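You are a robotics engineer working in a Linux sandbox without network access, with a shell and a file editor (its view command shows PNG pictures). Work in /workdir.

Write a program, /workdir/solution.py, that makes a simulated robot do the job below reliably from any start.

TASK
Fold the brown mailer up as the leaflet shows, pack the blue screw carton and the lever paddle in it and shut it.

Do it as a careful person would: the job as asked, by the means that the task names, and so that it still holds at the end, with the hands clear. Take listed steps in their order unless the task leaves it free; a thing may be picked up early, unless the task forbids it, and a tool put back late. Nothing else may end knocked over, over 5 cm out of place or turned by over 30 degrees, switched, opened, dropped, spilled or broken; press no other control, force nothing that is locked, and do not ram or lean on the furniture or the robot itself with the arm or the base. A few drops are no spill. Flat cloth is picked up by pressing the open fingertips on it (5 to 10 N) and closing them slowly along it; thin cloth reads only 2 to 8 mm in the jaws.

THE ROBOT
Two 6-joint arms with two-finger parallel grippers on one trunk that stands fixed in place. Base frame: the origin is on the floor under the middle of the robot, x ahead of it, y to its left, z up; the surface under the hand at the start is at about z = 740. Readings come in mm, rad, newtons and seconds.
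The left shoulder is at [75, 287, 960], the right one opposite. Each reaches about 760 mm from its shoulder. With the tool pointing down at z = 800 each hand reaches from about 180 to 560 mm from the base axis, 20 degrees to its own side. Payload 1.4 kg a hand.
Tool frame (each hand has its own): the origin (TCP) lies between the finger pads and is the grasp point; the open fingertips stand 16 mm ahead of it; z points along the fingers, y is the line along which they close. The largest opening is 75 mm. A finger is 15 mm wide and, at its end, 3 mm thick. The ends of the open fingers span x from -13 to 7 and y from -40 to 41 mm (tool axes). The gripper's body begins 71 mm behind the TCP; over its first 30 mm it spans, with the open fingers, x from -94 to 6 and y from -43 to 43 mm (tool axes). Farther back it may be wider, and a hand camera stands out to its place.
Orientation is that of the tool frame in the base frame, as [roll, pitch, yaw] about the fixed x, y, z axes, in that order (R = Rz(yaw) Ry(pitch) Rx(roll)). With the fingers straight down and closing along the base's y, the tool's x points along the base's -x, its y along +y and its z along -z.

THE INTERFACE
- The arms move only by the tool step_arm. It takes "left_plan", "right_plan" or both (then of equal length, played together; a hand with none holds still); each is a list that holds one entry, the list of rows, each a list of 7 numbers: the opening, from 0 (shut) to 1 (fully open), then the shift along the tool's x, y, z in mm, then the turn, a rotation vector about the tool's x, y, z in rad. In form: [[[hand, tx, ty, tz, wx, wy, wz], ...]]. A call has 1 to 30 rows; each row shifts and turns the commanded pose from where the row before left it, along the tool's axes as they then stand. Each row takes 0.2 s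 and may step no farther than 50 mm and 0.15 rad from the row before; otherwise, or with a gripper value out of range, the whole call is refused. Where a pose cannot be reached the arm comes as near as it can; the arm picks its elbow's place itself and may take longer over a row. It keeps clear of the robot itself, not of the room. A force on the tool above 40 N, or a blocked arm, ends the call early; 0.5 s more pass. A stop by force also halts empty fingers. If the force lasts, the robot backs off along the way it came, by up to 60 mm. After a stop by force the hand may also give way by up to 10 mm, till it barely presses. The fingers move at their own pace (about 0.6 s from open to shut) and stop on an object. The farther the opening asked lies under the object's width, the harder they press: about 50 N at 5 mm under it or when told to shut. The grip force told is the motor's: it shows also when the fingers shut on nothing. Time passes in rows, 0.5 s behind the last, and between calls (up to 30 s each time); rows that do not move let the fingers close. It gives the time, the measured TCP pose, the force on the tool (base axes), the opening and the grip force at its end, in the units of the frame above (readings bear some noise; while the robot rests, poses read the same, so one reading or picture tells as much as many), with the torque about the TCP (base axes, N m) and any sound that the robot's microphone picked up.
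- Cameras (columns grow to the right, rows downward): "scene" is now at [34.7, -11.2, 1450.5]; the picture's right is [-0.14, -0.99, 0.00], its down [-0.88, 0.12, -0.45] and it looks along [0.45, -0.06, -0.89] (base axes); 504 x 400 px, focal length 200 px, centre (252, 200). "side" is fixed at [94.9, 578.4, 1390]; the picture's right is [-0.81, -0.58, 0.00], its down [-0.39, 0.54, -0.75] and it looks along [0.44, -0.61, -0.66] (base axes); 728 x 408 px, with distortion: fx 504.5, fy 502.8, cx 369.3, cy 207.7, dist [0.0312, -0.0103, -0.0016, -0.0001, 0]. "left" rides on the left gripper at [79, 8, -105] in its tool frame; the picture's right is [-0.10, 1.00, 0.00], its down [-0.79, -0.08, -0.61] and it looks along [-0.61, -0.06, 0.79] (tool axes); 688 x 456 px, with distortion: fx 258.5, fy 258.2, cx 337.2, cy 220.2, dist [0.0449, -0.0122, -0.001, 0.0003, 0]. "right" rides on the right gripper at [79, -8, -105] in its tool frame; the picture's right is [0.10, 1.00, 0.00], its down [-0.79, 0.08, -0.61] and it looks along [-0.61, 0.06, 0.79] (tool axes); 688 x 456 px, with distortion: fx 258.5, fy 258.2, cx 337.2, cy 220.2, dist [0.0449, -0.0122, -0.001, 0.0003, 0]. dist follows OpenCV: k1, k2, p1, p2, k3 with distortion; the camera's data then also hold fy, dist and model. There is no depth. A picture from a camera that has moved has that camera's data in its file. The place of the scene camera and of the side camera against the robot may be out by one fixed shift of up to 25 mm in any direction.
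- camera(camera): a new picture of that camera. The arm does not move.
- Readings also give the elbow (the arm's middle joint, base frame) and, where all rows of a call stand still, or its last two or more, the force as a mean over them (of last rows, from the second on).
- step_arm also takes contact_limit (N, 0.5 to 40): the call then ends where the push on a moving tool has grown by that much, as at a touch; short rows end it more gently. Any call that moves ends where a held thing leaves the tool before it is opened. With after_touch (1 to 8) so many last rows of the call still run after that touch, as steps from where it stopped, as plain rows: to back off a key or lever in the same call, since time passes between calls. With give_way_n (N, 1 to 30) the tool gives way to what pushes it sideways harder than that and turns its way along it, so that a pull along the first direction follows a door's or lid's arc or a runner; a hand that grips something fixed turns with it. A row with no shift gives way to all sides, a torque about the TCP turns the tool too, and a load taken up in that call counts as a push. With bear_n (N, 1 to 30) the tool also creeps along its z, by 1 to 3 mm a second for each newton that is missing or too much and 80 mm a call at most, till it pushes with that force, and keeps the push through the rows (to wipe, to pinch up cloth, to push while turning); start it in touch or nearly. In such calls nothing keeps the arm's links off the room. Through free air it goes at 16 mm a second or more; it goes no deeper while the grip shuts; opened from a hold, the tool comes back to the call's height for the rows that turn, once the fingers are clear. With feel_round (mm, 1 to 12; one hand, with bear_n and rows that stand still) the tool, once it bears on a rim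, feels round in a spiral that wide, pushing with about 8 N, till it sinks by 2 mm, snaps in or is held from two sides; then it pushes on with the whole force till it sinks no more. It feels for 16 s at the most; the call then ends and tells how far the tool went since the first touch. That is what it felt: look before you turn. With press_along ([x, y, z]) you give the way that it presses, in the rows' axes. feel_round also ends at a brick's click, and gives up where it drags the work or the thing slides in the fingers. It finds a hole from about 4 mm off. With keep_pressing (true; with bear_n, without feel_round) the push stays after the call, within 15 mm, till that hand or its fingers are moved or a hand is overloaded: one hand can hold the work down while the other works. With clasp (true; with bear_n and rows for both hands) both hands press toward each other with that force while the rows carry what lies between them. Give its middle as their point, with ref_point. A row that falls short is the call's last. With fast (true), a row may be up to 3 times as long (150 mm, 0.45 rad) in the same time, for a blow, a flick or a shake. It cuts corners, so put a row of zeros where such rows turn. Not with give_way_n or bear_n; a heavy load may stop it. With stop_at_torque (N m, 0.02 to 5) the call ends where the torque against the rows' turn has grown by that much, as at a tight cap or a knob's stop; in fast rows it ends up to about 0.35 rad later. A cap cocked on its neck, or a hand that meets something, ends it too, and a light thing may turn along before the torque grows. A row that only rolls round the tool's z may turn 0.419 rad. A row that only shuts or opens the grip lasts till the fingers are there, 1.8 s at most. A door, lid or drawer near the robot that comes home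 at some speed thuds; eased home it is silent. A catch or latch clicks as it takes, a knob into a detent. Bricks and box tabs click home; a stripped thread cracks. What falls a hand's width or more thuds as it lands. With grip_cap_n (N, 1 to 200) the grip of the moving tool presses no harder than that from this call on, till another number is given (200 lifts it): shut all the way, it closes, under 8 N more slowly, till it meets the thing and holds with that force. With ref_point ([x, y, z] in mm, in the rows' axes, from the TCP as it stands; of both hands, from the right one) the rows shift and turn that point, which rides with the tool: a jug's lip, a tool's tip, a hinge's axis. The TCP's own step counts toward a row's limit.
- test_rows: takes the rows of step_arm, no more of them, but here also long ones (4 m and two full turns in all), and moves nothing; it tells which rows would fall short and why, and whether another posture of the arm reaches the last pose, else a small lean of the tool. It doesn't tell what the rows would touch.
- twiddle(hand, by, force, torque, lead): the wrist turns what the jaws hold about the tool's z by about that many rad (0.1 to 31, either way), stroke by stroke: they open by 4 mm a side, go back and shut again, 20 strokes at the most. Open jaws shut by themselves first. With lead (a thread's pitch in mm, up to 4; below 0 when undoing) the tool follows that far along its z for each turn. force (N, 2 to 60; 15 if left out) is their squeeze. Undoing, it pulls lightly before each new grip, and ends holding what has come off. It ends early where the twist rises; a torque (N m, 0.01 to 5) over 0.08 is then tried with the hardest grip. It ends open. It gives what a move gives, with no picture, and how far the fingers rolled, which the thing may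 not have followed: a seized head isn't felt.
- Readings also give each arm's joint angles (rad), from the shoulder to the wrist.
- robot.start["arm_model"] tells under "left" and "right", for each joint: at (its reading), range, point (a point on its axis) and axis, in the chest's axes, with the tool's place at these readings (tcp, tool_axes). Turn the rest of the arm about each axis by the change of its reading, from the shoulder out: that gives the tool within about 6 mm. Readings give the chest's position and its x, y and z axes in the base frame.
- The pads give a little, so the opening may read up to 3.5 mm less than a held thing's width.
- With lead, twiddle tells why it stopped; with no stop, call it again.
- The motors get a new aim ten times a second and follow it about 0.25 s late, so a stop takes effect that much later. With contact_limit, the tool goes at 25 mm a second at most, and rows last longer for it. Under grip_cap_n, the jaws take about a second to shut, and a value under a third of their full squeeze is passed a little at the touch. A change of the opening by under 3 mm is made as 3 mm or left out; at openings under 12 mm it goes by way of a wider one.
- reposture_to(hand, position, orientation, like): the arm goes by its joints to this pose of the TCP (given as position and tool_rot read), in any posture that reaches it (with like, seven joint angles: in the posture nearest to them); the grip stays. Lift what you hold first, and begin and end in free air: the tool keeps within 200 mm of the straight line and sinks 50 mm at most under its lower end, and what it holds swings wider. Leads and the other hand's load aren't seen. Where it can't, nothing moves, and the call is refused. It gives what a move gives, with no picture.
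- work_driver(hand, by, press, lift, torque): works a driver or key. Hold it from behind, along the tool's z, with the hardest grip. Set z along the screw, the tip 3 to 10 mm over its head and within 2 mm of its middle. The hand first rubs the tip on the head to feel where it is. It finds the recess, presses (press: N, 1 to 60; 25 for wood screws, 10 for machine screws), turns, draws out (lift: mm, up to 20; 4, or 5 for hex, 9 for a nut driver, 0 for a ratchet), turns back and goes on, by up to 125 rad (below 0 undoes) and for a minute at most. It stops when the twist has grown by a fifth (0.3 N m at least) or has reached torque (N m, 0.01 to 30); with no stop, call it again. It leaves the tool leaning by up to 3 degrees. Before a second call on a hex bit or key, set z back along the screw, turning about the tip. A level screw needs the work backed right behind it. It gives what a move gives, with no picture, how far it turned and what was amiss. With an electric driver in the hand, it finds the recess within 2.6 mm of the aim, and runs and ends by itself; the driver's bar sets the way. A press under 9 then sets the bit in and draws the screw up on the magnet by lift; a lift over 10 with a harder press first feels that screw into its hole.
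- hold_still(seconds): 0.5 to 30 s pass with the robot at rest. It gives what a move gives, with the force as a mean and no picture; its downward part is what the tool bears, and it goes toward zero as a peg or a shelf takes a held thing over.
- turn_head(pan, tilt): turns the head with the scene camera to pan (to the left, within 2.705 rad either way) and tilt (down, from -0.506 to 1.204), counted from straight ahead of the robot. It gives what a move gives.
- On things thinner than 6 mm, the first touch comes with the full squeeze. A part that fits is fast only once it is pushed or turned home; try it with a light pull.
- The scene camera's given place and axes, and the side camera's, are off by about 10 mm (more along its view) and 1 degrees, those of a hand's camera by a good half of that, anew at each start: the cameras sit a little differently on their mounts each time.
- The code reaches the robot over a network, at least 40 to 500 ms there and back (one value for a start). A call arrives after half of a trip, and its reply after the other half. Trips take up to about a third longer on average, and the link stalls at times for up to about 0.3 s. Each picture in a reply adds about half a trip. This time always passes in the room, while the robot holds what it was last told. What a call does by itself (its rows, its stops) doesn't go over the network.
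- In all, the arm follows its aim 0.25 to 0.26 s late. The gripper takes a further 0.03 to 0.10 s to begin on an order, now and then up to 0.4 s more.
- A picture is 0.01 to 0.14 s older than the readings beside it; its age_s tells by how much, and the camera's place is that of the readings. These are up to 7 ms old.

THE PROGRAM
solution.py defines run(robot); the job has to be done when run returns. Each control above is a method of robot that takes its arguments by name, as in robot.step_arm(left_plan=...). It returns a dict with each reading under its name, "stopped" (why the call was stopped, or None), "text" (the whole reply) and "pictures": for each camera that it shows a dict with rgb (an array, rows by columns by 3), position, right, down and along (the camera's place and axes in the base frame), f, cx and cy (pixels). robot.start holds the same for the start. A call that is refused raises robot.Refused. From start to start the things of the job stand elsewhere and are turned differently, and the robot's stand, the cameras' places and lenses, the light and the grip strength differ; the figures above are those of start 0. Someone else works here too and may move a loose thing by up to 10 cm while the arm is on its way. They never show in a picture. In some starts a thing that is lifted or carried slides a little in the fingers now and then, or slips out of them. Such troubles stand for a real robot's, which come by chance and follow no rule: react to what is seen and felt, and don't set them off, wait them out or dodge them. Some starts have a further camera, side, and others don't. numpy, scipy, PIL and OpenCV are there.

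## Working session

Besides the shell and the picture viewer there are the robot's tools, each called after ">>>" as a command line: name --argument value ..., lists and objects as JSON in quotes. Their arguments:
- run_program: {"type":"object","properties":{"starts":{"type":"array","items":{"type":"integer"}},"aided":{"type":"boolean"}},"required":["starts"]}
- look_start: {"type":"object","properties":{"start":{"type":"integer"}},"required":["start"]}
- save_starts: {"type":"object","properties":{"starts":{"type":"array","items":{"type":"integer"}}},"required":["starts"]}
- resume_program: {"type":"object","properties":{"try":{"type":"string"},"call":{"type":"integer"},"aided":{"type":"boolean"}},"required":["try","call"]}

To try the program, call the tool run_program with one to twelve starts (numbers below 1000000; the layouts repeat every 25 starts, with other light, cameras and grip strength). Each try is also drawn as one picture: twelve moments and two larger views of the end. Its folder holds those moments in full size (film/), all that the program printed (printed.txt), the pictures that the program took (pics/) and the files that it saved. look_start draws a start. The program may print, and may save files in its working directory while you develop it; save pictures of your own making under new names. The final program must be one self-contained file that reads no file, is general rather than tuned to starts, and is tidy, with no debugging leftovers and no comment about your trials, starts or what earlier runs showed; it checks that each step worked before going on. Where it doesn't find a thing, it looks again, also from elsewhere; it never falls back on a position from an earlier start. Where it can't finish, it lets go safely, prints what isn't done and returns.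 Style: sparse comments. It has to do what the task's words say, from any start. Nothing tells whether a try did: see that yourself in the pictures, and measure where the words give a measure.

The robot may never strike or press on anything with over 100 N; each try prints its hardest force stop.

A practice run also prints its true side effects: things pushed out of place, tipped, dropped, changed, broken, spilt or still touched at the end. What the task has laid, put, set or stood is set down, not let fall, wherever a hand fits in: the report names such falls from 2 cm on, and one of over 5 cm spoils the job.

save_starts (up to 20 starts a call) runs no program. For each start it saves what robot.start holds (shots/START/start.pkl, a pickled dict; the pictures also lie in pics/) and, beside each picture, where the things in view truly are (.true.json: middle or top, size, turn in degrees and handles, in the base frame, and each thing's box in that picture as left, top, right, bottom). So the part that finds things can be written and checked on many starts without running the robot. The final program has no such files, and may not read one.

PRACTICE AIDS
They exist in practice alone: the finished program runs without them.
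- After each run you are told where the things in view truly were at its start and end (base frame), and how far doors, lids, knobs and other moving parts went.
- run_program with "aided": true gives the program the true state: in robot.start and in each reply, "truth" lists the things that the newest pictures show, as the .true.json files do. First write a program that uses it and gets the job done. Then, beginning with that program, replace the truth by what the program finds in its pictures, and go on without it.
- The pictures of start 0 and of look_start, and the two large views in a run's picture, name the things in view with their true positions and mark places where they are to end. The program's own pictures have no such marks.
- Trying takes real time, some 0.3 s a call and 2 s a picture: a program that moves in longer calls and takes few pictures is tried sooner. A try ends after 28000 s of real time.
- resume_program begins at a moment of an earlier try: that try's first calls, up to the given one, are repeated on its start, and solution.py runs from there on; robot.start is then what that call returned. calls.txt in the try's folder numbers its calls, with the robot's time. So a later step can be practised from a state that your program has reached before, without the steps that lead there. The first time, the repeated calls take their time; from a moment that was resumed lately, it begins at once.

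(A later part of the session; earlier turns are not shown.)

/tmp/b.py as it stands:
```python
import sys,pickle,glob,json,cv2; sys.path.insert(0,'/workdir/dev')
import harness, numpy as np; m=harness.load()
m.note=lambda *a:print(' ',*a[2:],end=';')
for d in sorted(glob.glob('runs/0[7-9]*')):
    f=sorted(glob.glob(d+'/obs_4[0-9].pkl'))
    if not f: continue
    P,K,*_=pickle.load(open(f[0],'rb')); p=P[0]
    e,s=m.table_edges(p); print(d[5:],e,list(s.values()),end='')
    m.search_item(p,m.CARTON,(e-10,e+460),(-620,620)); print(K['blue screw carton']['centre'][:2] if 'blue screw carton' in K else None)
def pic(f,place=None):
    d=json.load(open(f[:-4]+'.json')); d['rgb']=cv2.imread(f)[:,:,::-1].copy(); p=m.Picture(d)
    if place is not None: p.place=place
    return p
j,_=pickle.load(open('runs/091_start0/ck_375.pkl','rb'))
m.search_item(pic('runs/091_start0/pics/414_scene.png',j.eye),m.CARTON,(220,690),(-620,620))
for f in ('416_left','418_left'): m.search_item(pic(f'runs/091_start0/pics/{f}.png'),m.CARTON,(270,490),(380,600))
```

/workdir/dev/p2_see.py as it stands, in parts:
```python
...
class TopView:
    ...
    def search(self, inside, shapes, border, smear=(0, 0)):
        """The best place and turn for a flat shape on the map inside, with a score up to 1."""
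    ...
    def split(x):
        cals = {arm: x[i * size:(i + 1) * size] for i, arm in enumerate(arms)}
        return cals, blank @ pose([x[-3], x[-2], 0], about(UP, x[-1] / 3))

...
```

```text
truly, at the end (base frame, mm): brown mailer middle [471.0, -12.0, 741.0], turned -87.0 degrees; blue screw carton middle [468.0, 23.0, 753.0], turned -177.0 degrees; brown mailer inside top [475.0, -12.0, 743.0], turned -87.0 degrees; lever paddle middle [484.0, -44.0, 751.0], turned 0.0 degrees; brown mailer right front ear middle [444.0, -104.0, 773.0], turned to 89.5 degrees (shut 90.0, open 0.0); brown mailer right wall top middle [476.0, -102.0, 807.0], turned to 89.1 degrees (shut 90.0, open 0.0); brown mailer left wall top middle [465.0, 78.0, 807.0], turned to 88.5 degrees (shut 90.0, open 0.0)
truly, parts that move: brown mailer right outer wall turns from 90 (shut) to 0 (open) degrees: -0 at the start, -0.1 to 90.4 on the way, 89.6 at the end; brown mailer right wall top turns from 90 (shut) to 0 (open) degrees: 0 at the start, 0 to 90.5 on the way, 89.1 at the end; brown mailer left front ear turns from 90 (shut) to 0 (open) degrees: -0 at the start, -61.5 to 153.3 on the way, 89.5 at the end; brown mailer right inner wall turns from 90 (shut) to 0 (open) degrees: 0 at the start, 0 to 109.7 on the way, 90.2 at the end; brown mailer front wall turns from 90 (shut) to 0 (open) degrees: 0 at the start, 0 to 157.9 on the way, 89.3 at the end; brown mailer right back ear turns from 90 (shut) to 0 (open) degrees: 0 at the start, -40.3 to 166.3 on the way, 89.5 at the end; brown mailer right front ear turns from 90 (shut) to 0 (open) degrees: -0 at the start, -67.7 to 155.6 on the way, 89.5 at the end; brown mailer left outer wall turns from 90 (shut) to 0 (open) degrees: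 -0 at the start, -0.4 to 90.5 on the way, 89.6 at the end

start 71: the program ran to its end; ended at 1124 s after 493 calls; force stops 1, the hardest at 40 N; side effects: none; picture: runs/111_start71/film.png
truly, at the start (base frame, mm): brown mailer middle [474.0, -111.0, 741.0], turned -98.0 degrees; blue screw carton middle [452.0, 204.0, 750.0], turned -177.0 degrees; brown mailer inside top [478.0, -112.0, 743.0], turned -98.0 degrees; lever paddle middle [512.0, -486.0, 748.0], turned -46.0 degrees; brown mailer right front ear middle [371.0, -212.0, 741.0], turned to -0.0 degrees (shut 90.0, open 0.0); brown mailer right outer wall middle [456.0, -236.0, 741.0], turned to -0.0 degrees (shut 90.0, open 0.0); brown mailer right wall top middle [451.0, -272.0, 741.0], turned to 0.0 degrees (shut 90.0, open 0.0); brown mailer front wall middle [387.0, -98.0, 741.0], turned to 0.0 degrees (shut 90.0, open 0.0); brown mailer right inner wall middle [446.0, -306.0, 741.0], turned to 0.0 degrees (shut 90.0, open 0.0); brown mailer right back ear middle [544.0, -238.0, 741.0], turned to 0.0 degrees (shut 90.0, open 0.0); brown mailer left front ear middle [404.0, 15.0, 741.0], turned to -0.0 degrees (shut 90.0, open 0.0); brown mailer back wall middle [563.0, -124.0, 741.0], turned to -0.0 degrees (shut 90.0, open 0.0); brown mailer left outer wall middle [493.0, 13.0, 741.0], turned to -0.0 degrees (shut 90.0, open 0.0); brown mailer right lid wing middle [634.0, -242.0, 741.0], turned to 0.0 degrees (shut 90.0, open 0.0); brown mailer left wall top middle [498.0, 49.0, 741.0], turned to 0.0 degrees (shut 90.0, open 0.0); brown mailer left back ear middle [578.0, -10.0, 741.0], turned to 0.0 degrees (shut 90.0, open 0.0)
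truly, at the end (base frame, mm): brown mailer middle [473.0, -17.0, 741.0], turned -85.0 degrees; blue screw carton middle [470.0, 19.0, 753.0], turned -175.0 degrees; brown mailer inside top [477.0, -17.0, 743.0], turned -85.0 degrees; lever paddle middle [478.0, -54.0, 751.0], turned 8.0 degrees; brown mailer right front ear middle [449.0, -110.0, 773.0], turned to 89.5 degrees (shut 90.0, open 0.0); brown mailer right wall top middle [480.0, -107.0, 807.0], turned to 86.5 degrees (shut 90.0, open 0.0); brown mailer left wall top middle [466.0, 72.0, 807.0], turned to 85.3 degrees (shut 90.0, open 0.0)
truly, parts that move: brown mailer right front ear turns from 90 (shut) to 0 (open) degrees: -0 at the start, -72 to 151.4 on the way, 89.5 at the end; brown mailer right outer wall turns from 90 (shut) to 0 (open) degrees: -0 at the start, -0.4 to 90.4 on the way, 89.6 at the end; brown mailer right wall top turns from 90 (shut) to 0 (open) degrees: 0 at the start, -1.8 to 87.9 on the way, 86.5 at the end; brown mailer front wall turns from 90 (shut) to 0 (open) degrees: 0 at the start, 0 to 159.2 on the way, 89.3 at the end; brown mailer right inner wall turns from 90 (shut) to 0 (open) degrees: 0 at the start, 0 to 110.9 on the way, 92.8 at the end; brown mailer right back ear turns from 90 (shut) to 0 (open) degrees: 0 at the start, -28.1 to 168.8 on the way, 89.5 at the end; brown mailer left front ear turns from 90 (shut) to 0 (open) degrees: -0 at the start, -65.5 to 153.3 on the way, 89.5 at the end; brown mailer back wall turns from 90 (shut) to 0 (open) degrees: -0 at the start, -0 to 147.2 on the way, 90.9 at the end

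start 73: the program ran to its end; ended at 936 s after 498 calls; force stops 1, the hardest at 40 N; side effects: none; picture: runs/111_start73/film.png
truly, at the start (base frame, mm): brown mailer middle [434.0, 96.0, 741.0], turned -130.0 degrees; blue screw carton middle [424.0, 425.0, 750.0], turned -148.0 degrees; brown mailer inside top [437.0, 93.0, 743.0], turned -130.0 degrees; lever paddle middle [398.0, -224.0, 748.0], turned -114.0 degrees; brown mailer right inner wall middle [307.0, -55.0, 741.0], turned to 0.0 degrees (shut 90.0, open 0.0); brown mailer right wall top middle [330.0, -28.0, 741.0], turned to -0.0 degrees (shut 90.0, open 0.0); brown mailer right outer wall middle [353.0, -1.0, 741.0], turned to -0.0 degrees (shut 90.0, open 0.0); brown mailer right back ear middle [427.0, -48.0, 741.0], turned to 0.0 degrees (shut 90.0, open 0.0); brown mailer right front ear middle [293.0, 64.0, 741.0], turned to -0.0 degrees (shut 90.0, open 0.0); brown mailer right lid wing middle [501.0, -99.0, 741.0], turned to 0.0 degrees (shut 90.0, open 0.0); brown mailer back wall middle [502.0, 39.0, 741.0], turned to -0.0 degrees (shut 90.0, open 0.0); brown mailer front wall middle [365.0, 153.0, 741.0], turned to 0.0 degrees (shut 90.0, open 0.0); brown mailer lid middle [569.0, -17.0, 741.0], turned to -0.0 degrees (shut 90.0, open 0.0); brown mailer tuck flap middle [633.0, -71.0, 741.0], turned to -0.0 degrees (shut 90.0, open 0.0); brown mailer left back ear middle [574.0, 128.0, 741.0], turned to 0.0 degrees (shut 90.0, open 0.0); brown mailer left outer wall middle [514.0, 193.0, 741.0], turned to -0.0 degrees (shut 90.0, open 0.0)
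truly, at the end (base frame, mm): brown mailer middle [476.0, -17.0, 741.0], turned -87.0 degrees; blue screw carton middle [479.0, 20.0, 753.0], turned -177.0 degrees; brown mailer inside top [480.0, -17.0, 743.0], turned -87.0 degrees; lever paddle middle [485.0, -54.0, 751.0], turned -179.0 degrees; brown mailer right front ear middle [449.0, -109.0, 773.0], turned to 89.5 degrees (shut 90.0, open 0.0); brown mailer right wall top middle [481.0, -107.0, 807.0], turned to 83.3 degrees (shut 90.0, open 0.0); brown mailer right outer wall middle [481.0, -110.0, 774.0], turned to 89.6 degrees (shut 90.0, open 0.0)
truly, parts that move: brown mailer right inner wall turns from 90 (shut) to 0 (open) degrees: 0 at the start, -0.1 to 112.3 on the way, 96 at the end; brown mailer right wall top turns from 90 (shut) to 0 (open) degrees: -0 at the start, -0.1 to 84.7 on the way, 83.3 at the end; brown mailer right outer wall turns from 90 (shut) to 0 (open) degrees: -0 at the start, -0.3 to 90.4 on the way, 89.6 at the end; brown mailer right back ear turns from 90 (shut) to 0 (open) degrees: 0 at the start, -28.1 to 166 on the way, 89.5 at the end; brown mailer right front ear turns from 90 (shut) to 0 (open) degrees: -0 at the start, -67 to 153.5 on the way, 89.5 at the end; brown mailer right lid wing turns from 90 (shut) to 0 (open) degrees: 0 at the start, -0.3 to 172 on the way, 103.1 at the end; brown mailer back wall turns from 90 (shut) to 0 (open) degrees: -0 at the start, -0.3 to 147.2 on the way, 90.9 at the end; brown mailer front wall turns from 90 (shut) to 0 (open) degrees: 0 at the start, 0 to 157.7 on the way, 89.3 at the end

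start 74: the program ran to its end; ended at 899 s after 505 calls; force stops 2, the hardest at 41 N; side effects: none; picture: runs/111_start74/film.png
truly, at the start (base frame, mm): brown mailer middle [446.0, -204.0, 741.0], turned -36.0 degrees; blue screw carton middle [433.0, 177.0, 750.0], turned -47.0 degrees; brown mailer inside top [449.0, -200.0, 743.0], turned -36.0 degrees; lever paddle middle [390.0, -438.0, 748.0], turned -60.0 degrees; brown mailer left inner wall middle [287.0, -88.0, 741.0], turned to 0.0 degrees (shut 90.0, open 0.0); brown mailer left wall top middle [315.0, -109.0, 741.0], turned to 0.0 degrees (shut 90.0, open 0.0); brown mailer left back ear middle [404.0, -65.0, 741.0], turned to 0.0 degrees (shut 90.0, open 0.0); brown mailer left outer wall middle [344.0, -130.0, 741.0], turned to -0.0 degrees (shut 90.0, open 0.0); brown mailer left lid wing middle [464.0, 2.0, 741.0], turned to 0.0 degrees (shut 90.0, open 0.0); brown mailer left front ear middle [302.0, -207.0, 741.0], turned to -0.0 degrees (shut 90.0, open 0.0); brown mailer back wall middle [499.0, -131.0, 741.0], turned to -0.0 degrees (shut 90.0, open 0.0); brown mailer lid middle [550.0, -61.0, 741.0], turned to -0.0 degrees (shut 90.0, open 0.0); brown mailer front wall middle [394.0, -276.0, 741.0], turned to 0.0 degrees (shut 90.0, open 0.0); brown mailer tuck flap middle [599.0, 7.0, 741.0], turned to -0.0 degrees (shut 90.0, open 0.0); brown mailer right back ear middle [591.0, -200.0, 741.0], turned to 0.0 degrees (shut 90.0, open 0.0); brown mailer right lid wing middle [636.0, -123.0, 741.0], turned to 0.0 degrees (shut 90.0, open 0.0)
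truly, at the end (base frame, mm): brown mailer middle [476.0, -16.0, 741.0], turned -85.0 degrees; blue screw carton middle [475.0, 17.0, 753.0], turned 5.0 degrees; brown mailer inside top [480.0, -15.0, 743.0], turned -85.0 degrees; lever paddle middle [480.0, -57.0, 751.0], turned 1.0 degrees; brown mailer right front ear middle [453.0, -108.0, 773.0], turned to 89.5 degrees (shut 90.0, open 0.0); brown mailer right wall top middle [484.0, -106.0, 807.0], turned to 88.5 degrees (shut 90.0, open 0.0)
truly, parts that move: brown mailer left inner wall turns from 90 (shut) to 0 (open) degrees: 0 at the start, -0.1 to 111.1 on the way, 90 at the end; brown mailer left wall top turns from 90 (shut) to 0 (open) degrees: 0 at the start, -0.1 to 99 on the way, 89.4 at the end; brown mailer left back ear turns from 90 (shut) to 0 (open) degrees: 0 at the start, -28.9 to 169.2 on the way, 89.5 at the end; brown mailer left outer wall turns from 90 (shut) to 0 (open) degrees: -0 at the start, -0.1 to 90.5 on the way, 89.6 at the end; brown mailer left lid wing turns from 90 (shut) to 0 (open) degrees: 0 at the start, -0.9 to 172 on the way, 103.2 at the end; brown mailer left front ear turns from 90 (shut) to 0 (open) degrees: -0 at the start, -67.5 to 151.8 on the way, 89.5 at the end; brown mailer back wall turns from 90 (shut) to 0 (open) degrees: -0 at the start, -0 to 147.4 on the way, 90.9 at the end; brown mailer lid turns from 90 (shut) to 0 (open) degrees: -0 at the start, -43.6 to 91.5 on the way, 91.5 at the end

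start 75: the program ran to its end; ended at 897 s after 482 calls; force stops 1, the hardest at 40 N; side effects: none; picture: runs/111_start75/film.png
truly, at the start (base frame, mm): brown mailer middle [409.0, -14.0, 741.0], turned -60.0 degrees; blue screw carton middle [405.0, 286.0, 750.0], turned 154.0 degrees; brown mailer inside top [412.0, -12.0, 743.0], turned -60.0 degrees; lever paddle middle [398.0, -335.0, 748.0], turned -112.0 degrees; brown mailer front wall middle [332.0, -58.0, 741.0], turned to 0.0 degrees (shut 90.0, open 0.0); brown mailer right front ear middle [390.0, -157.0, 741.0], turned to -0.0 degrees (shut 90.0, open 0.0); brown mailer right outer wall middle [471.0, -123.0, 741.0], turned to -0.0 degrees (shut 90.0, open 0.0); brown mailer left front ear middle [276.0, 43.0, 741.0], turned to -0.0 degrees (shut 90.0, open 0.0); brown mailer right wall top middle [489.0, -155.0, 741.0], turned to 0.0 degrees (shut 90.0, open 0.0); brown mailer left wall top middle [329.0, 127.0, 741.0], turned to 0.0 degrees (shut 90.0, open 0.0); brown mailer left outer wall middle [346.0, 95.0, 741.0], turned to -0.0 degrees (shut 90.0, open 0.0); brown mailer left inner wall middle [311.0, 157.0, 741.0], turned to 0.0 degrees (shut 90.0, open 0.0); brown mailer right inner wall middle [506.0, -185.0, 741.0], turned to 0.0 degrees (shut 90.0, open 0.0); brown mailer left back ear middle [428.0, 129.0, 741.0], turned to 0.0 degrees (shut 90.0, open 0.0); brown mailer back wall middle [486.0, 30.0, 741.0], turned to -0.0 degrees (shut 90.0, open 0.0); brown mailer right back ear middle [542.0, -71.0, 741.0], turned to 0.0 degrees (shut 90.0, open 0.0)
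truly, at the end (base frame, mm): brown mailer middle [480.0, -26.0, 741.0], turned -87.0 degrees; blue screw carton middle [487.0, 9.0, 753.0], turned -178.0 degrees; brown mailer inside top [484.0, -26.0, 743.0], turned -87.0 degrees; lever paddle middle [478.0, -71.0, 751.0], turned -179.0 degrees; brown mailer right front ear middle [453.0, -118.0, 773.0], turned to 89.5 degrees (shut 90.0, open 0.0); brown mailer right wall top middle [485.0, -117.0, 807.0], turned to 88.5 degrees (shut 90.0, open 0.0); brown mailer right outer wall middle [485.0, -120.0, 774.0], turned to 89.6 degrees (shut 90.0, open 0.0); brown mailer right inner wall middle [485.0, -113.0, 775.0], turned to 90.8 degrees (shut 90.0, open 0.0); brown mailer right lid wing middle [486.0, -103.0, 781.0], turned to 103.1 degrees (shut 90.0, open 0.0)
truly, parts that move: brown mailer front wall turns from 90 (shut) to 0 (open) degrees: 0 at the start, 0 to 157.3 on the way, 89.3 at the end; brown mailer right front ear turns from 90 (shut) to 0 (open) degrees: -0 at the start, -58.6 to 148 on the way, 89.5 at the end; brown mailer right outer wall turns from 90 (shut) to 0 (open) degrees: -0 at the start, -0.1 to 90.4 on the way, 89.6 at the end; brown mailer left front ear turns from 90 (shut) to 0 (open) degrees: -0 at the start, -65.7 to 150.3 on the way, 89.5 at the end; brown mailer right wall top turns from 90 (shut) to 0 (open) degrees: 0 at the start, 0 to 90 on the way, 88.5 at the end; brown mailer left wall top turns from 90 (shut) to 0 (open) degrees: 0 at the start, 0 to 98.8 on the way, 89.9 at the end; brown mailer left outer wall turns from 90 (shut) to 0 (open) degrees: -0 at the start, -0.4 to 90.6 on the way, 89.6 at the end; brown mailer left inner wall turns from 90 (shut) to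 0 (open) degrees: 0 at the start, 0 to 107 on the way, 89.4 at the end

start 76: the program ran to its end; ended at 990 s after 573 calls; force stops 0; side effects: none; picture: runs/111_start76/film.png
truly, at the start (base frame, mm): brown mailer middle [423.0, -30.0, 741.0], turned -71.0 degrees; blue screw carton middle [521.0, 347.0, 750.0], turned 57.0 degrees; brown mailer inside top [427.0, -29.0, 743.0], turned -71.0 degrees; lever paddle middle [348.0, -388.0, 748.0], turned -156.0 degrees; brown mailer left front ear middle [303.0, 49.0, 741.0], turned to -0.0 degrees (shut 90.0, open 0.0); brown mailer left wall top middle [370.0, 122.0, 741.0], turned to 0.0 degrees (shut 90.0, open 0.0); brown mailer left outer wall middle [382.0, 89.0, 741.0], turned to -0.0 degrees (shut 90.0, open 0.0); brown mailer left inner wall middle [358.0, 156.0, 741.0], turned to 0.0 degrees (shut 90.0, open 0.0); brown mailer right front ear middle [379.0, -168.0, 741.0], turned to -0.0 degrees (shut 90.0, open 0.0); brown mailer left back ear middle [468.0, 107.0, 741.0], turned to 0.0 degrees (shut 90.0, open 0.0); brown mailer front wall middle [340.0, -60.0, 741.0], turned to 0.0 degrees (shut 90.0, open 0.0); brown mailer right outer wall middle [465.0, -149.0, 741.0], turned to -0.0 degrees (shut 90.0, open 0.0); brown mailer back wall middle [508.0, -1.0, 741.0], turned to -0.0 degrees (shut 90.0, open 0.0); brown mailer right wall top middle [477.0, -183.0, 741.0], turned to 0.0 degrees (shut 90.0, open 0.0); brown mailer right inner wall middle [489.0, -216.0, 741.0], turned to 0.0 degrees (shut 90.0, open 0.0); brown mailer left lid wing middle [555.0, 128.0, 741.0], turned to 0.0 degrees (shut 90.0, open 0.0)
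truly, at the end (base frame, mm): brown mailer middle [386.0, 2.0, 741.0], turned -88.0 degrees; blue screw carton middle [381.0, 461.0, 750.0], turned 1.0 degrees; brown mailer inside top [390.0, 2.0, 743.0], turned -88.0 degrees; lever paddle middle [348.0, -388.0, 748.0], turned -156.0 degrees; brown mailer left inner wall middle [379.0, 199.0, 742.0], turned to 0.4 degrees (shut 90.0, open 0.0); brown mailer left wall top middle [380.0, 164.0, 742.0], turned to -0.3 degrees (shut 90.0, open 0.0); brown mailer left lid wing middle [458.0, 111.0, 858.0], turned to 0.1 degrees (shut 90.0, open 0.0); brown mailer right lid wing middle [465.0, -101.0, 858.0], turned to 0.1 degrees (shut 90.0, open 0.0); brown mailer right wall top middle [389.0, -88.0, 807.0], turned to 82.2 degrees (shut 90.0, open 0.0); brown mailer left outer wall middle [381.0, 128.0, 742.0], turned to 0.0 degrees (shut 90.0, open 0.0); brown mailer left front ear middle [350.0, 97.0, 773.0], turned to 76.7 degrees (shut 90.0, open 0.0); brown mailer right front ear middle [357.0, -89.0, 773.0], turned to 89.5 degrees (shut 90.0, open 0.0); brown mailer right outer wall middle [389.0, -91.0, 774.0], turned to 89.6 degrees (shut 90.0, open 0.0); brown mailer right inner wall middle [389.0, -84.0, 775.0], turned to 97.1 degrees (shut 90.0, open 0.0); brown mailer left back ear middle [416.0, 103.0, 773.0], turned to 67.9 degrees (shut 90.0, open 0.0); brown mailer right back ear middle [420.0, -87.0, 773.0], turned to 89.5 degrees (shut 90.0, open 0.0)
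truly, parts that move: brown mailer left front ear turns from 90 (shut) to 0 (open) degrees: -0 at the start, -68.7 to 156 on the way, 76.7 at the end; brown mailer left wall top turns from 90 (shut) to 0 (open) degrees: 0 at the start, -0.5 to 0 on the way, -0.3 at the end; brown mailer left outer wall turns from 90 (shut) to 0 (open) degrees: -0 at the start, -0.3 to 0.8 on the way, 0 at the end; brown mailer left inner wall turns from 90 (shut) to 0 (open) degrees: 0 at the start, 0 to 0.6 on the way, 0.4 at the end; brown mailer right front ear turns from 90 (shut) to 0 (open) degrees: -0 at the start, -62.2 to 154.7 on the way, 89.5 at the end; brown mailer left back ear turns from 90 (shut) to 0 (open) degrees: 0 at the start, -47.5 to 167.9 on the way, 67.9 at the end; brown mailer front wall turns from 90 (shut) to 0 (open) degrees: 0 at the start, 0 to 158.3 on the way, 88.4 at the end; brown mailer right outer wall turns from 90 (shut) to 0 (open) degrees: -0 at the start, -0.1 to 90.4 on the way, 89.6 at the end

start 77: the program ran to its end; ended at 905 s after 469 calls; force stops 0; side effects: none; picture: runs/111_start77/film.png
truly, at the start (base frame, mm): brown mailer middle [396.0, -123.0, 741.0], turned -104.0 degrees; blue screw carton middle [472.0, 226.0, 750.0], turned 32.0 degrees; brown mailer inside top [400.0, -124.0, 743.0], turned -104.0 degrees; lever paddle middle [532.0, -405.0, 748.0], turned -69.0 degrees; brown mailer right inner wall middle [348.0, -314.0, 741.0], turned to 0.0 degrees (shut 90.0, open 0.0); brown mailer right wall top middle [356.0, -280.0, 741.0], turned to 0.0 degrees (shut 90.0, open 0.0); brown mailer right outer wall middle [365.0, -245.0, 741.0], turned to -0.0 degrees (shut 90.0, open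 0.0); brown mailer right front ear middle [283.0, -213.0, 741.0], turned to -0.0 degrees (shut 90.0, open 0.0); brown mailer right back ear middle [453.0, -256.0, 741.0], turned to 0.0 degrees (shut 90.0, open 0.0); brown mailer left inner wall middle [444.0, 68.0, 741.0], turned to 0.0 degrees (shut 90.0, open 0.0)
truly, at the end (base frame, mm): brown mailer middle [485.0, -15.0, 741.0], turned -84.0 degrees; blue screw carton middle [476.0, 22.0, 753.0], turned 7.0 degrees; brown mailer inside top [489.0, -15.0, 743.0], turned -84.0 degrees; lever paddle middle [488.0, -51.0, 751.0], turned 8.0 degrees; brown mailer right front ear middle [462.0, -108.0, 773.0], turned to 89.5 degrees (shut 90.0, open 0.0); brown mailer right wall top middle [494.0, -105.0, 807.0], turned to 89.0 degrees (shut 90.0, open 0.0)
truly, parts that move: brown mailer right inner wall turns from 90 (shut) to 0 (open) degrees: 0 at the start, 0 to 114.1 on the way, 90.4 at the end; brown mailer right wall top turns from 90 (shut) to 0 (open) degrees: 0 at the start, -0.1 to 90.4 on the way, 89 at the end; brown mailer right outer wall turns from 90 (shut) to 0 (open) degrees: -0 at the start, -0.1 to 90.4 on the way, 89.6 at the end; brown mailer right front ear turns from 90 (shut) to 0 (open) degrees: -0 at the start, -68.7 to 155.8 on the way, 89.5 at the end; brown mailer right back ear turns from 90 (shut) to 0 (open) degrees: 0 at the start, -28 to 167.7 on the way, 89.5 at the end; brown mailer left inner wall turns from 90 (shut) to 0 (open) degrees: 0 at the start, -0.3 to 110.1 on the way, 89.7 at the end; brown mailer right lid wing turns from 90 (shut) to 0 (open) degrees: 0 at the start, 0 to 172 on the way, 103.1 at the end; brown mailer front wall turns from 90 (shut) to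 0 (open) degrees: 0 at the start, 0 to 158.2 on the way, 89.3 at the end

start 78: the program ran to its end; ended at 977 s after 484 calls; force stops 0; side effects: none; picture: runs/111_start78/film.png
truly, at the start (base frame, mm): brown mailer middle [449.0, -89.0, 741.0], turned -79.0 degrees; blue screw carton middle [570.0, 259.0, 750.0], turned 81.0 degrees; brown mailer inside top [453.0, -88.0, 743.0], turned -79.0 degrees; lever paddle middle [362.0, -327.0, 748.0], turned 29.0 degrees; brown mailer right front ear middle [384.0, -218.0, 741.0], turned to -0.0 degrees (shut 90.0, open 0.0); brown mailer front wall middle [361.0, -105.0, 741.0], turned to 0.0 degrees (shut 90.0, open 0.0); brown mailer right outer wall middle [472.0, -213.0, 741.0], turned to -0.0 degrees (shut 90.0, open 0.0); brown mailer right wall top middle [478.0, -248.0, 741.0], turned to 0.0 degrees (shut 90.0, open 0.0); brown mailer right inner wall middle [485.0, -283.0, 741.0], turned to 0.0 degrees (shut 90.0, open 0.0); brown mailer left front ear middle [341.0, 8.0, 741.0], turned to -0.0 degrees (shut 90.0, open 0.0); brown mailer right back ear middle [556.0, -186.0, 741.0], turned to 0.0 degrees (shut 90.0, open 0.0); brown mailer back wall middle [536.0, -73.0, 741.0], turned to -0.0 degrees (shut 90.0, open 0.0); brown mailer left outer wall middle [425.0, 35.0, 741.0], turned to -0.0 degrees (shut 90.0, open 0.0); brown mailer left wall top middle [419.0, 70.0, 741.0], turned to 0.0 degrees (shut 90.0, open 0.0); brown mailer right lid wing middle [642.0, -161.0, 741.0], turned to 0.0 degrees (shut 90.0, open 0.0); brown mailer left back ear middle [514.0, 40.0, 741.0], turned to 0.0 degrees (shut 90.0, open 0.0)
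truly, at the end (base frame, mm): brown mailer middle [484.0, -11.0, 741.0], turned -83.0 degrees; blue screw carton middle [479.0, 22.0, 753.0], turned 5.0 degrees; brown mailer inside top [488.0, -11.0, 743.0], turned -83.0 degrees; lever paddle middle [491.0, -49.0, 751.0], turned 5.0 degrees; brown mailer right front ear middle [463.0, -105.0, 773.0], turned to 89.5 degrees (shut 90.0, open 0.0); brown mailer right wall top middle [495.0, -101.0, 807.0], turned to 88.6 degrees (shut 90.0, open 0.0); brown mailer left wall top middle [473.0, 78.0, 807.0], turned to 86.4 degrees (shut 90.0, open 0.0)
truly, parts that move: brown mailer right front ear turns from 90 (shut) to 0 (open) degrees: -0 at the start, -60.5 to 155.5 on the way, 89.5 at the end; brown mailer front wall turns from 90 (shut) to 0 (open) degrees: 0 at the start, 0 to 157.6 on the way, 89.3 at the end; brown mailer right outer wall turns from 90 (shut) to 0 (open) degrees: -0 at the start, -0.1 to 90.4 on the way, 89.6 at the end; brown mailer right wall top turns from 90 (shut) to 0 (open) degrees: 0 at the start, -0.5 to 90.6 on the way, 88.6 at the end; brown mailer right inner wall turns from 90 (shut) to 0 (open) degrees: 0 at the start, 0 to 109.8 on the way, 90.7 at the end; brown mailer left front ear turns from 90 (shut) to 0 (open) degrees: -0 at the start, -66.8 to 153 on the way, 89.5 at the end; brown mailer right back ear turns from 90 (shut) to 0 (open) degrees: 0 at the start, -27.9 to 167.5 on the way, 89.5 at the end; brown mailer back wall turns from 90 (shut) to 0 (open) degrees: -0 at the start, -0 to 146.8 on the way, 90.9 at the end

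start 79: the program ran to its end; ended at 873 s after 492 calls; force stops 1, the hardest at 40 N; side effects: none; picture: runs/111_start79/film.png
truly, at the start (base frame, mm): brown mailer middle [449.0, -25.0, 741.0], turned -133.0 degrees; blue screw carton middle [421.0, 287.0, 750.0], turned -122.0 degrees; brown mailer inside top [452.0, -27.0, 743.0], turned -133.0 degrees; lever paddle middle [425.0, -331.0, 748.0], turned -180.0 degrees; brown mailer front wall middle [384.0, 36.0, 741.0], turned to 0.0 degrees (shut 90.0, open 0.0); brown mailer right front ear middle [306.0, -49.0, 741.0], turned to -0.0 degrees (shut 90.0, open 0.0); brown mailer left front ear middle [464.0, 119.0, 741.0], turned to -0.0 degrees (shut 90.0, open 0.0); brown mailer right wall top middle [338.0, -143.0, 741.0], turned to 0.0 degrees (shut 90.0, open 0.0); brown mailer right inner wall middle [314.0, -168.0, 741.0], turned to 0.0 degrees (shut 90.0, open 0.0); brown mailer right outer wall middle [363.0, -117.0, 741.0], turned to -0.0 degrees (shut 90.0, open 0.0); brown mailer right back ear middle [434.0, -169.0, 741.0], turned to 0.0 degrees (shut 90.0, open 0.0); brown mailer left outer wall middle [535.0, 67.0, 741.0], turned to -0.0 degrees (shut 90.0, open 0.0); brown mailer left wall top middle [560.0, 93.0, 741.0], turned to 0.0 degrees (shut 90.0, open 0.0); brown mailer back wall middle [514.0, -86.0, 741.0], turned to -0.0 degrees (shut 90.0, open 0.0); brown mailer right lid wing middle [505.0, -223.0, 741.0], turned to 0.0 degrees (shut 90.0, open 0.0); brown mailer left inner wall middle [584.0, 119.0, 741.0], turned to 0.0 degrees (shut 90.0, open 0.0)
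truly, at the end (base frame, mm): brown mailer middle [487.0, -10.0, 741.0], turned -84.0 degrees; blue screw carton middle [487.0, 21.0, 753.0], turned -175.0 degrees; brown mailer inside top [491.0, -9.0, 743.0], turned -84.0 degrees; lever paddle middle [495.0, -45.0, 751.0], turned -176.0 degrees; brown mailer right front ear middle [465.0, -102.0, 773.0], turned to 89.5 degrees (shut 90.0, open 0.0); brown mailer right wall top middle [496.0, -99.0, 807.0], turned to 82.7 degrees (shut 90.0, open 0.0)
truly, parts that move: brown mailer front wall turns from 90 (shut) to 0 (open) degrees: 0 at the start, 0 to 157.7 on the way, 89.3 at the end; brown mailer right front ear turns from 90 (shut) to 0 (open) degrees: -0 at the start, -67 to 154.2 on the way, 89.5 at the end; brown mailer left front ear turns from 90 (shut) to 0 (open) degrees: -0 at the start, -60.7 to 153.1 on the way, 89.5 at the end; brown mailer right wall top turns from 90 (shut) to 0 (open) degrees: 0 at the start, -0.1 to 84 on the way, 82.7 at the end; brown mailer right inner wall turns from 90 (shut) to 0 (open) degrees: 0 at the start, -0.1 to 110.1 on the way, 96.6 at the end; brown mailer right outer wall turns from 90 (shut) to 0 (open) degrees: -0 at the start, -0.1 to 90.4 on the way, 89.6 at the end; brown mailer right back ear turns from 90 (shut) to 0 (open) degrees: 0 at the start, -26.6 to 164.1 on the way, 89.5 at the end; brown mailer left outer wall turns from 90 (shut) to 0 (open) degrees: -0 at the start, -0.2 to 90.5 on the way, 89.6 at the end
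```

```bash
cd /workdir; python b.py 12
```

```text
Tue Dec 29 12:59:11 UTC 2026
111_start59 [2@174 39 F1] [3@195 48] [4@222 28] [5@268 82 -21] [6@307 91 82] [7@337 88 78] [8@409 89 81 68 86] [9@480 90 81 65 84] [10@590 90 90 90] [11@664 90 90 90 89] [12@697] [13@729] [14@824 172 103 67 42] [15@865 92 88 103 103]
111_start79 [2@184 38 F1] [3@204 48] [4@231 30] [5@276 81 -19] [6@315 91 81] [7@344 88 77] [8@414 89 81 64 84] [9@484 85 82 67 86] [10@590 84 96 90] [11@671 87 92 90 83] [12@700] [13@735] [14@829 172 103 68 41] [15@873 92 88 103 103]
111_start74 [2@173 44] [3@192 47] [4@216 29] [5@261 81 -22] [6@300 91 81] [7@329 88 79] [8@400 88 80 66 85 F1] [9@471 88 83 64 88] [10@580 90 90 90] [11@666 89 90 90 89 F1] [12@696] 
  FAILED pack the lever paddle the jaws missed the lever paddle
 [13@761 x2] [14@856 172 103 67 42] [15@899 92 88 103 103]
111_start75 [2@174 44] [3@197 48] [4@221 30] [5@268 82 -21] [6@308 91 81] [7@338 89 78] [8@412 90 82 68 82] [9@479 88 79 62 88] [10@596 90 90 90 F1] [11@674 90 89 90 89] [12@709] [13@744] [14@852 172 103 70 42] [15@897 92 88 103 103]
111_start77 [2@155 44] [3@181 49] [4@206 28] [5@255 82 -22] [6@296 92 81] [7@327 88 77] [8@401 90 82 67 88] [9@477 88 83 66 82] [10@596 89 90 90] [11@681 90 90 90 89] [12@721] [13@757] [14@862 172 103 68 44] [15@905 92 88 103 103]
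111_start73 [2@185 29] [3@208 48] [4@232 29] [5@279 82 -21] [6@319 91 82] [7@349 89 80] [8@422 90 82 67 83] [9@495 87 82 63 86] [10@604 84 95 90] [11@690 90 90 90 83 F1] [12@722] 
  FAILED pack the lever paddle the jaws missed the lever paddle
 [13@788 x2] [14@891 172 103 70 42] [15@936 92 88 103 103]
111_start78 [2@220 52] [3@243 52] [4@270 28] [5@320 82 -20] [6@363 92 82] [7@395 89 78] [8@472 89 82 67 81] [9@550 88 83 64 89] [10@667 90 89 90] [11@750 87 93 90 89] [12@790] [13@826] [14@932 172 103 69 43] [15@977 92 88 103 103]
111_start70 
  FAILED move the screw carton aside the jaws missed the screw carton
 [0.0@139 x2] [2@218 44] [3@241 48] [4@271 29] [5@321 83 -23] [6@365 92 83] [7@396 87 80] [8@473 90 82 73 89] [9@550 87 84 65 83] [10@679 90 90 90] [11@763 88 91 90 89] [12@799] [13@836] [14@947 172 103 66 43] [15@992 92 88 103 103]
111_start69 
  FAILED move the screw carton aside the hand has lost its load
 [0.0@139 x2] [2@242 34] [3@265 49] [4@289 28] [5@337 82 -21] [6@378 92 82] [7@408 88 79] [8@482 89 82 70 80 F1] [9@555 88 83 67 87] [10@700 86 94 90 F1] [11@781 87 92 90 84] [12@814] [13@850] [14@953 172 103 70 42] [15@999 92 88 103 103]
111_start76 [2@162 42] [3@183 46] [4@209 28] [5@253 83 -21] [6@290 89 83] [7@317 87 78] [8@382 87 82 75 84] [9@451 83 82 61 86] [10@557 87 93 90] 
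  FAILED roll the left side the side flap stays flat
 
  FAILED roll the left side the side flap stays flat
 
  FAILED roll the left side the side flap stays flat
 
  FAILED roll the left side the side flap stays flat
 
  FAILED roll the left side the side flap stays flat
 
  ~~~~~~~~^^^^^^^
  File "/workdir/dev/p5_job.py", line 823, in ensure
  raise Failed(f"could not {what}")
  prog.Failed: could not roll the left side

111_start61 
  FAILED move the lever paddle aside the jaws missed the lever paddle
 [0.2@163 x2] [2@221 36] [3@247 48] [4@280 30] [5@334 84 -24] [6@382 93 84] [7@415 88 81] [8@494 92 85 74 81] [9@577 90 83 64 86] [10@717 92 87 90 F1] [11@811 88 91 90 92] [12@854] [13@900] [14@1034 172 103 69 42] [15@1087 92 88 103 103]
111_start71 [2@207 44 F1] [3@234 50] [4@269 26] [5@324 83 -21] [6@373 93 83] [7@408 87 79] [8@494 88 83 68 88] [9@581 89 82 71 84] [10@713 87 92 90] [11@846 86 94 90 87] [12@889] [13@931] [14@1065 172 103 71 44] [15@1124 92 88 103 103]
```

```bash
cd /workdir; python b.py 111_76 11 130 | head -34; grep -h calibration runs/111_start76/log.txt; python b.py 111_76 10 130 | head -7;  python b.py 111_76 0-4 130 | grep -E "squeeze|stroke"
```

```text
== roll the left side call 294 t 557.2
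#297 pinched side wall | box 1 -1 1 | front=88 | tip 90 -1 30 off 1 -1 0 F 3 -2 -6 o9 g30
#298 slid | box -0 -3 2 |  | tip 88 -2 30 off -1 -2 0 F -2 1 -6 o9 g30
#302 obs err [-1.2  0.7] -0.3 moved [-0.5 -2.8] 1.5 share 49  | 
#304 obs err [0.2 0.5] -0.4 moved [ 0.5 -0.1] -0.1 share 73  | 
squeeze -2.5 68.2
#311 stroke | box -0 -0 0 |  | tip 21 -3 21 off -9 -3 3 F -14 -9 -29 o54 g0
squeeze -4.2 67.0
#314 stroke | box -0 -0 0 |  | tip 24 -3 22 off -6 -3 3 F -17 -10 -29 o52 g0
#317 obs err [-0.1  0.5] -0.3 moved [-0.4 -0. ] 0.1 share 73 Linner:-1/0 | 
#319 obs err [-0.   0.5] -0.3 moved [0.1 0. ] 0.0 share 72  | 
squeeze -5.9 62.2
#328 stroke | box 0 -0 0 |  | tip 27 -2 22 off -0 -2 3 F -16 -8 -28 o47 g0
#331 obs err [-0.2  0.5] -0.2 moved [-0.1 -0. ] 0.1 share 72 Linner:1/0 | 
#333 obs err [-0.1  0.4] -0.3 moved [ 0.  -0.1] -0.1 share 72  | 
squeeze -2.5 69.8
#342 stroke | box 0 -0 0 |  | tip 21 -2 22 off -10 -2 2 F -14 -8 -29 o56 g0
#345 obs err [-0.2  0.4] -0.3 moved [-0.  0.] 0.1 share 73 Linner:-1/0 | 
FAILED roll the left side the side flap stays flat
#352 obs err [ 0.  -0.1] -0.2 moved [ 0.2 -0.5] 0.0 share 96 Linner:-1/0 Lfe:82/77 tuck flap:20/21 Lbe:72/68 lid:-19/-21 | Rrim=85
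== roll the left side call 352 t 643.4
#355 pinched side wall | box 1 -1 1 | Rinner=95 | tip 90 0 29 off 0 0 -1 F 2 -1 -5 o9 g23
#359 obs err [-0.7  0.1] -0.4 moved [ 0.3 -0.9] 0.9 share 77  | 
#361 obs err [-0.6  0.3] -0.4 moved [0.  0.1] -0.0 share 73  | 
squeeze -4.2 68.0
#370 stroke | box 1 -0 0 |  | tip 24 -3 22 off -6 -3 3 F -12 -7 -29 o53 g0
squeeze -5.9 65.8
#373 stroke | box 1 -0 0 |  | tip 28 -3 23 off -0 -3 4 F -17 -9 -29 o50 g0
#376 obs err [-0.7  0.3] -0.4 moved [-0.1  0.1] 0.1 share 73 Linner:1/0 | 
#378 obs err [-0.7  0.3] -0.4 moved [ 0. -0.] -0.1 share 74  | 
squeeze -2.5 68.7
#387 stroke | box 1 -0 0 |  | tip 20 -3 22 off -9 -3 2 F -13 -7 -29 o54 g0
#390 obs err [0.2 0.2] -0.4 moved [-0.1 -0.1] -0.0 share 74 Linner:-1/0 | 
#392 obs err [0.3 0.2] -0.4 moved [0.1 0. ] 0.0 share 73  | 
calibration [ -2.6  -1.6  -6.2  -9.1  -8.4   5.8  -4.4 -11.2 -15.4 -19.8  -9.7   7.5  -3.6  -0.9   7.9  -7.2  -0.5  -8.5   0.7  -3.1  -1.4] [  3.2  -0.9  -1.6   2.   -0.8  -5.2  -6.5  -1.6  -2.4  -5.1 -12.4  -1.1  -5.6  -1.5  -0.6  -3.1   3.9   1.9   1.5  -0.4  -2.3]
== roll the right side call 235 t 451.0
#244 obs err [-0.5  0.3] -0.1 moved [-0.1  0.3] -0.1 share 72  | 
squeeze -2.5 67.3
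#251 stroke | box 0 -0 0 | Rinner=30 Rrim=2 | tip 25 4 22 off -5 4 4 F -10 5 -29 o66 g7
squeeze -2.5 66.5
#254 stroke | box 0 -0 0 | back=63 Rbe=86 Rinner=42 | tip 25 4 23 off -4 4 4 F -11 6 -29 o64 g9
#257 obs err [-0.3  0.3] -0.2 moved [ 0.2 -0. ] -0.0 share 71 Rinner:16/17 | Rbe=83 Rinner=17
squeeze -2.5 68.2
#88 stroke | box 1 -2 -0 | front=37 | tip 28 2 20 off -1 2 1 F -15 14 -28 o66 g10
squeeze -2.5 65.0
#91 stroke | box 0 -3 -0 | front=61 | tip 24 3 24 off 0 3 1 F -12 6 -28 o62 g7
squeeze -2.5 58.9
#94 stroke | box 1 -5 -0 | front=86 | tip 21 4 18 off -1 4 -3 F -15 10 -27 o44 g0
squeeze -2.5 66.0
#118 stroke | box 2 1 1 | tuck flap=43 | tip 23 -1 24 off -4 -1 4 F -17 -16 -29 o63 g7
squeeze -2.5 63.1
#121 stroke | box 1 3 1 | tuck flap=63 | tip 22 -1 25 off -3 -1 4 F -16 -13 -29 o57 g9
```

```bash
cd /workdir; cat > /tmp/t5.py <<'E'
import glob,re
for d in sorted(glob.glob('runs/10[3-7]_*/log.txt')+glob.glob('runs/111_*/log.txt')):
    k=-1; out={}
    for l in open(d):
        if l.startswith('STEP'): k=float(l.split()[1])
        if l.startswith('squeeze'): out.setdefault(k,[]).append('('+l.split()[1]+' '+l.split()[2][:4]+')')
        m=re.match(r'#\d+ stroke \|.*?\|(.*?)\| tip (\S+) .* o(\d+) g(\d+)',l)
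        if m:
            a=re.search(r'(inner|front|flap)=(\d+)',m[1]); out[k][-1]+=(a[2] if a else '-')
    if 11 in out: print(d[5:16],'R',' '.join(out.get(10,[])[:4]),'| L',' '.join(out[11][:4]))
E
python /tmp/t5.py
```

```text
105_start28 R (-2.5 68.8)31 (-2.5 68.2)42 | L (-2.5 71.7)22 (-2.5 69.4)36
105_start30 R (-2.5 67.6)29 (-2.5 65.5)41 | L (-2.5 69.6)30 (-2.5 66.1)41
105_start35 R (-2.5 67.3)30 (-2.5 65.5)42 | L (-2.5 68.8)30 (-2.5 68.0)38
105_start44 R (-2.5 71.1)28 (-2.5 68.0)38 | L (-2.5 68.2)32 (-2.5 64.9)43
105_start46 R (-2.5 69.0)28 (-2.5 68.1)42 | L (-2.5 70.5)20 (-2.5 69.9)33 (-2.5 67.5)44
105_start48 R (-2.5 69.9)28 (-2.5 67.5)41 | L (-2.5 67.5)29 (-2.5 65.7)42
105_start49 R (-2.5 68.3)27 (-2.5 67.7)41 | L (-2.5 70.4)21 (-2.5 69.4)34
107_start55 R (-2.5 68.9)27 (-2.5 71.1)34 | L (-2.5 69.2)28 (-2.5 69.7)41
107_start57 R (-2.5 67.9)28 (-2.5 67.4)40 | L (-2.5 69.4)30 (-2.5 67.2)44
107_start60 R (-2.5 69.2)28 (-2.5 67.8)42 | L (-2.5 69.2)30 (-2.5 67.5)43
107_start63 R (-2.5 67.9)29 (-2.5 65.4)41 | L (-2.5 68.8)30 (-2.5 70.1)38 (-2.5 67.0)45
107_start64 R (-2.5 70.2)29 (-2.5 67.6)43 | L (-2.5 67.3)31 (-2.5 64.2)43
107_start65 R (-2.5 69.3)28 (-2.5 67.6)43 | L (-2.5 69.1)30 (-2.5 65.9)43
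107_start66 R (-2.5 67.9)28 (-2.5 67.9)41 | L (-2.5 70.2)20 (-2.5 68.4)34 (-2.5 69.9)41
107_start67 R (-2.5 69.9)29 (-2.5 72.0)35 | L (-2.5 68.9)31 (-2.5 69.7)42
107_start68 R (-2.5 69.4)- (-4.2 64.0)- (-5.9 61.6)- (-2.5 67.5)33 | L (-2.5 70.2)29 (-2.5 67.5)43
111_start59 R (-2.5 68.4)31 (-2.5 64.8)42 | L (-2.5 68.1)29 (-2.5 67.5)41
111_start61 R (-2.5 69.1)30 (-2.5 67.3)45 | L (-2.5 70.7)20 (-2.5 70.4)31
111_start69 R (-2.5 68.8)28 (-2.5 67.6)42 | L (-2.5 68.4)31 (-2.5 66.8)43
111_start70 R (-2.5 70.8)20 (-2.5 70.0)35 | L (-2.5 68.0)31 (-2.5 65.6)43
111_start71 R (-4.2 64.5)31 (-2.5 63.2)38 | L (-2.5 67.8)29 (-2.5 67.0)42 (-2.5 67.5)48
111_start73 R (-2.5 68.8)28 (-2.5 67.7)41 | L (-2.5 70.6)32 (-2.5 67.7)45
111_start74 R (-2.5 68.8)28 (-2.5 69.2)42 | L (-2.5 69.2)29 (-2.5 68.5)41
111_start75 R (-2.5 71.2)20 (-2.5 70.1)34 | L (-2.5 70.6)20 (-2.5 69.9)35
111_start76 R (-2.5 67.3)30 (-2.5 66.5)42 | L (-2.5 68.2)- (-4.2 67.0)- (-5.9 62.2)- (-2.5 69.8)-
111_start77 R (-2.5 69.3)28 (-2.5 71.3)39 | L (-2.5 68.5)28 (-2.5 67.1)41
111_start78 R (-2.5 68.6)29 (-2.5 69.4)39 | L (-2.5 68.6)30 (-2.5 67.1)44
111_start79 R (-2.5 68.3)28 (-2.5 69.9)36 | L (-2.5 68.6)31 (-2.5 67.5)42
```

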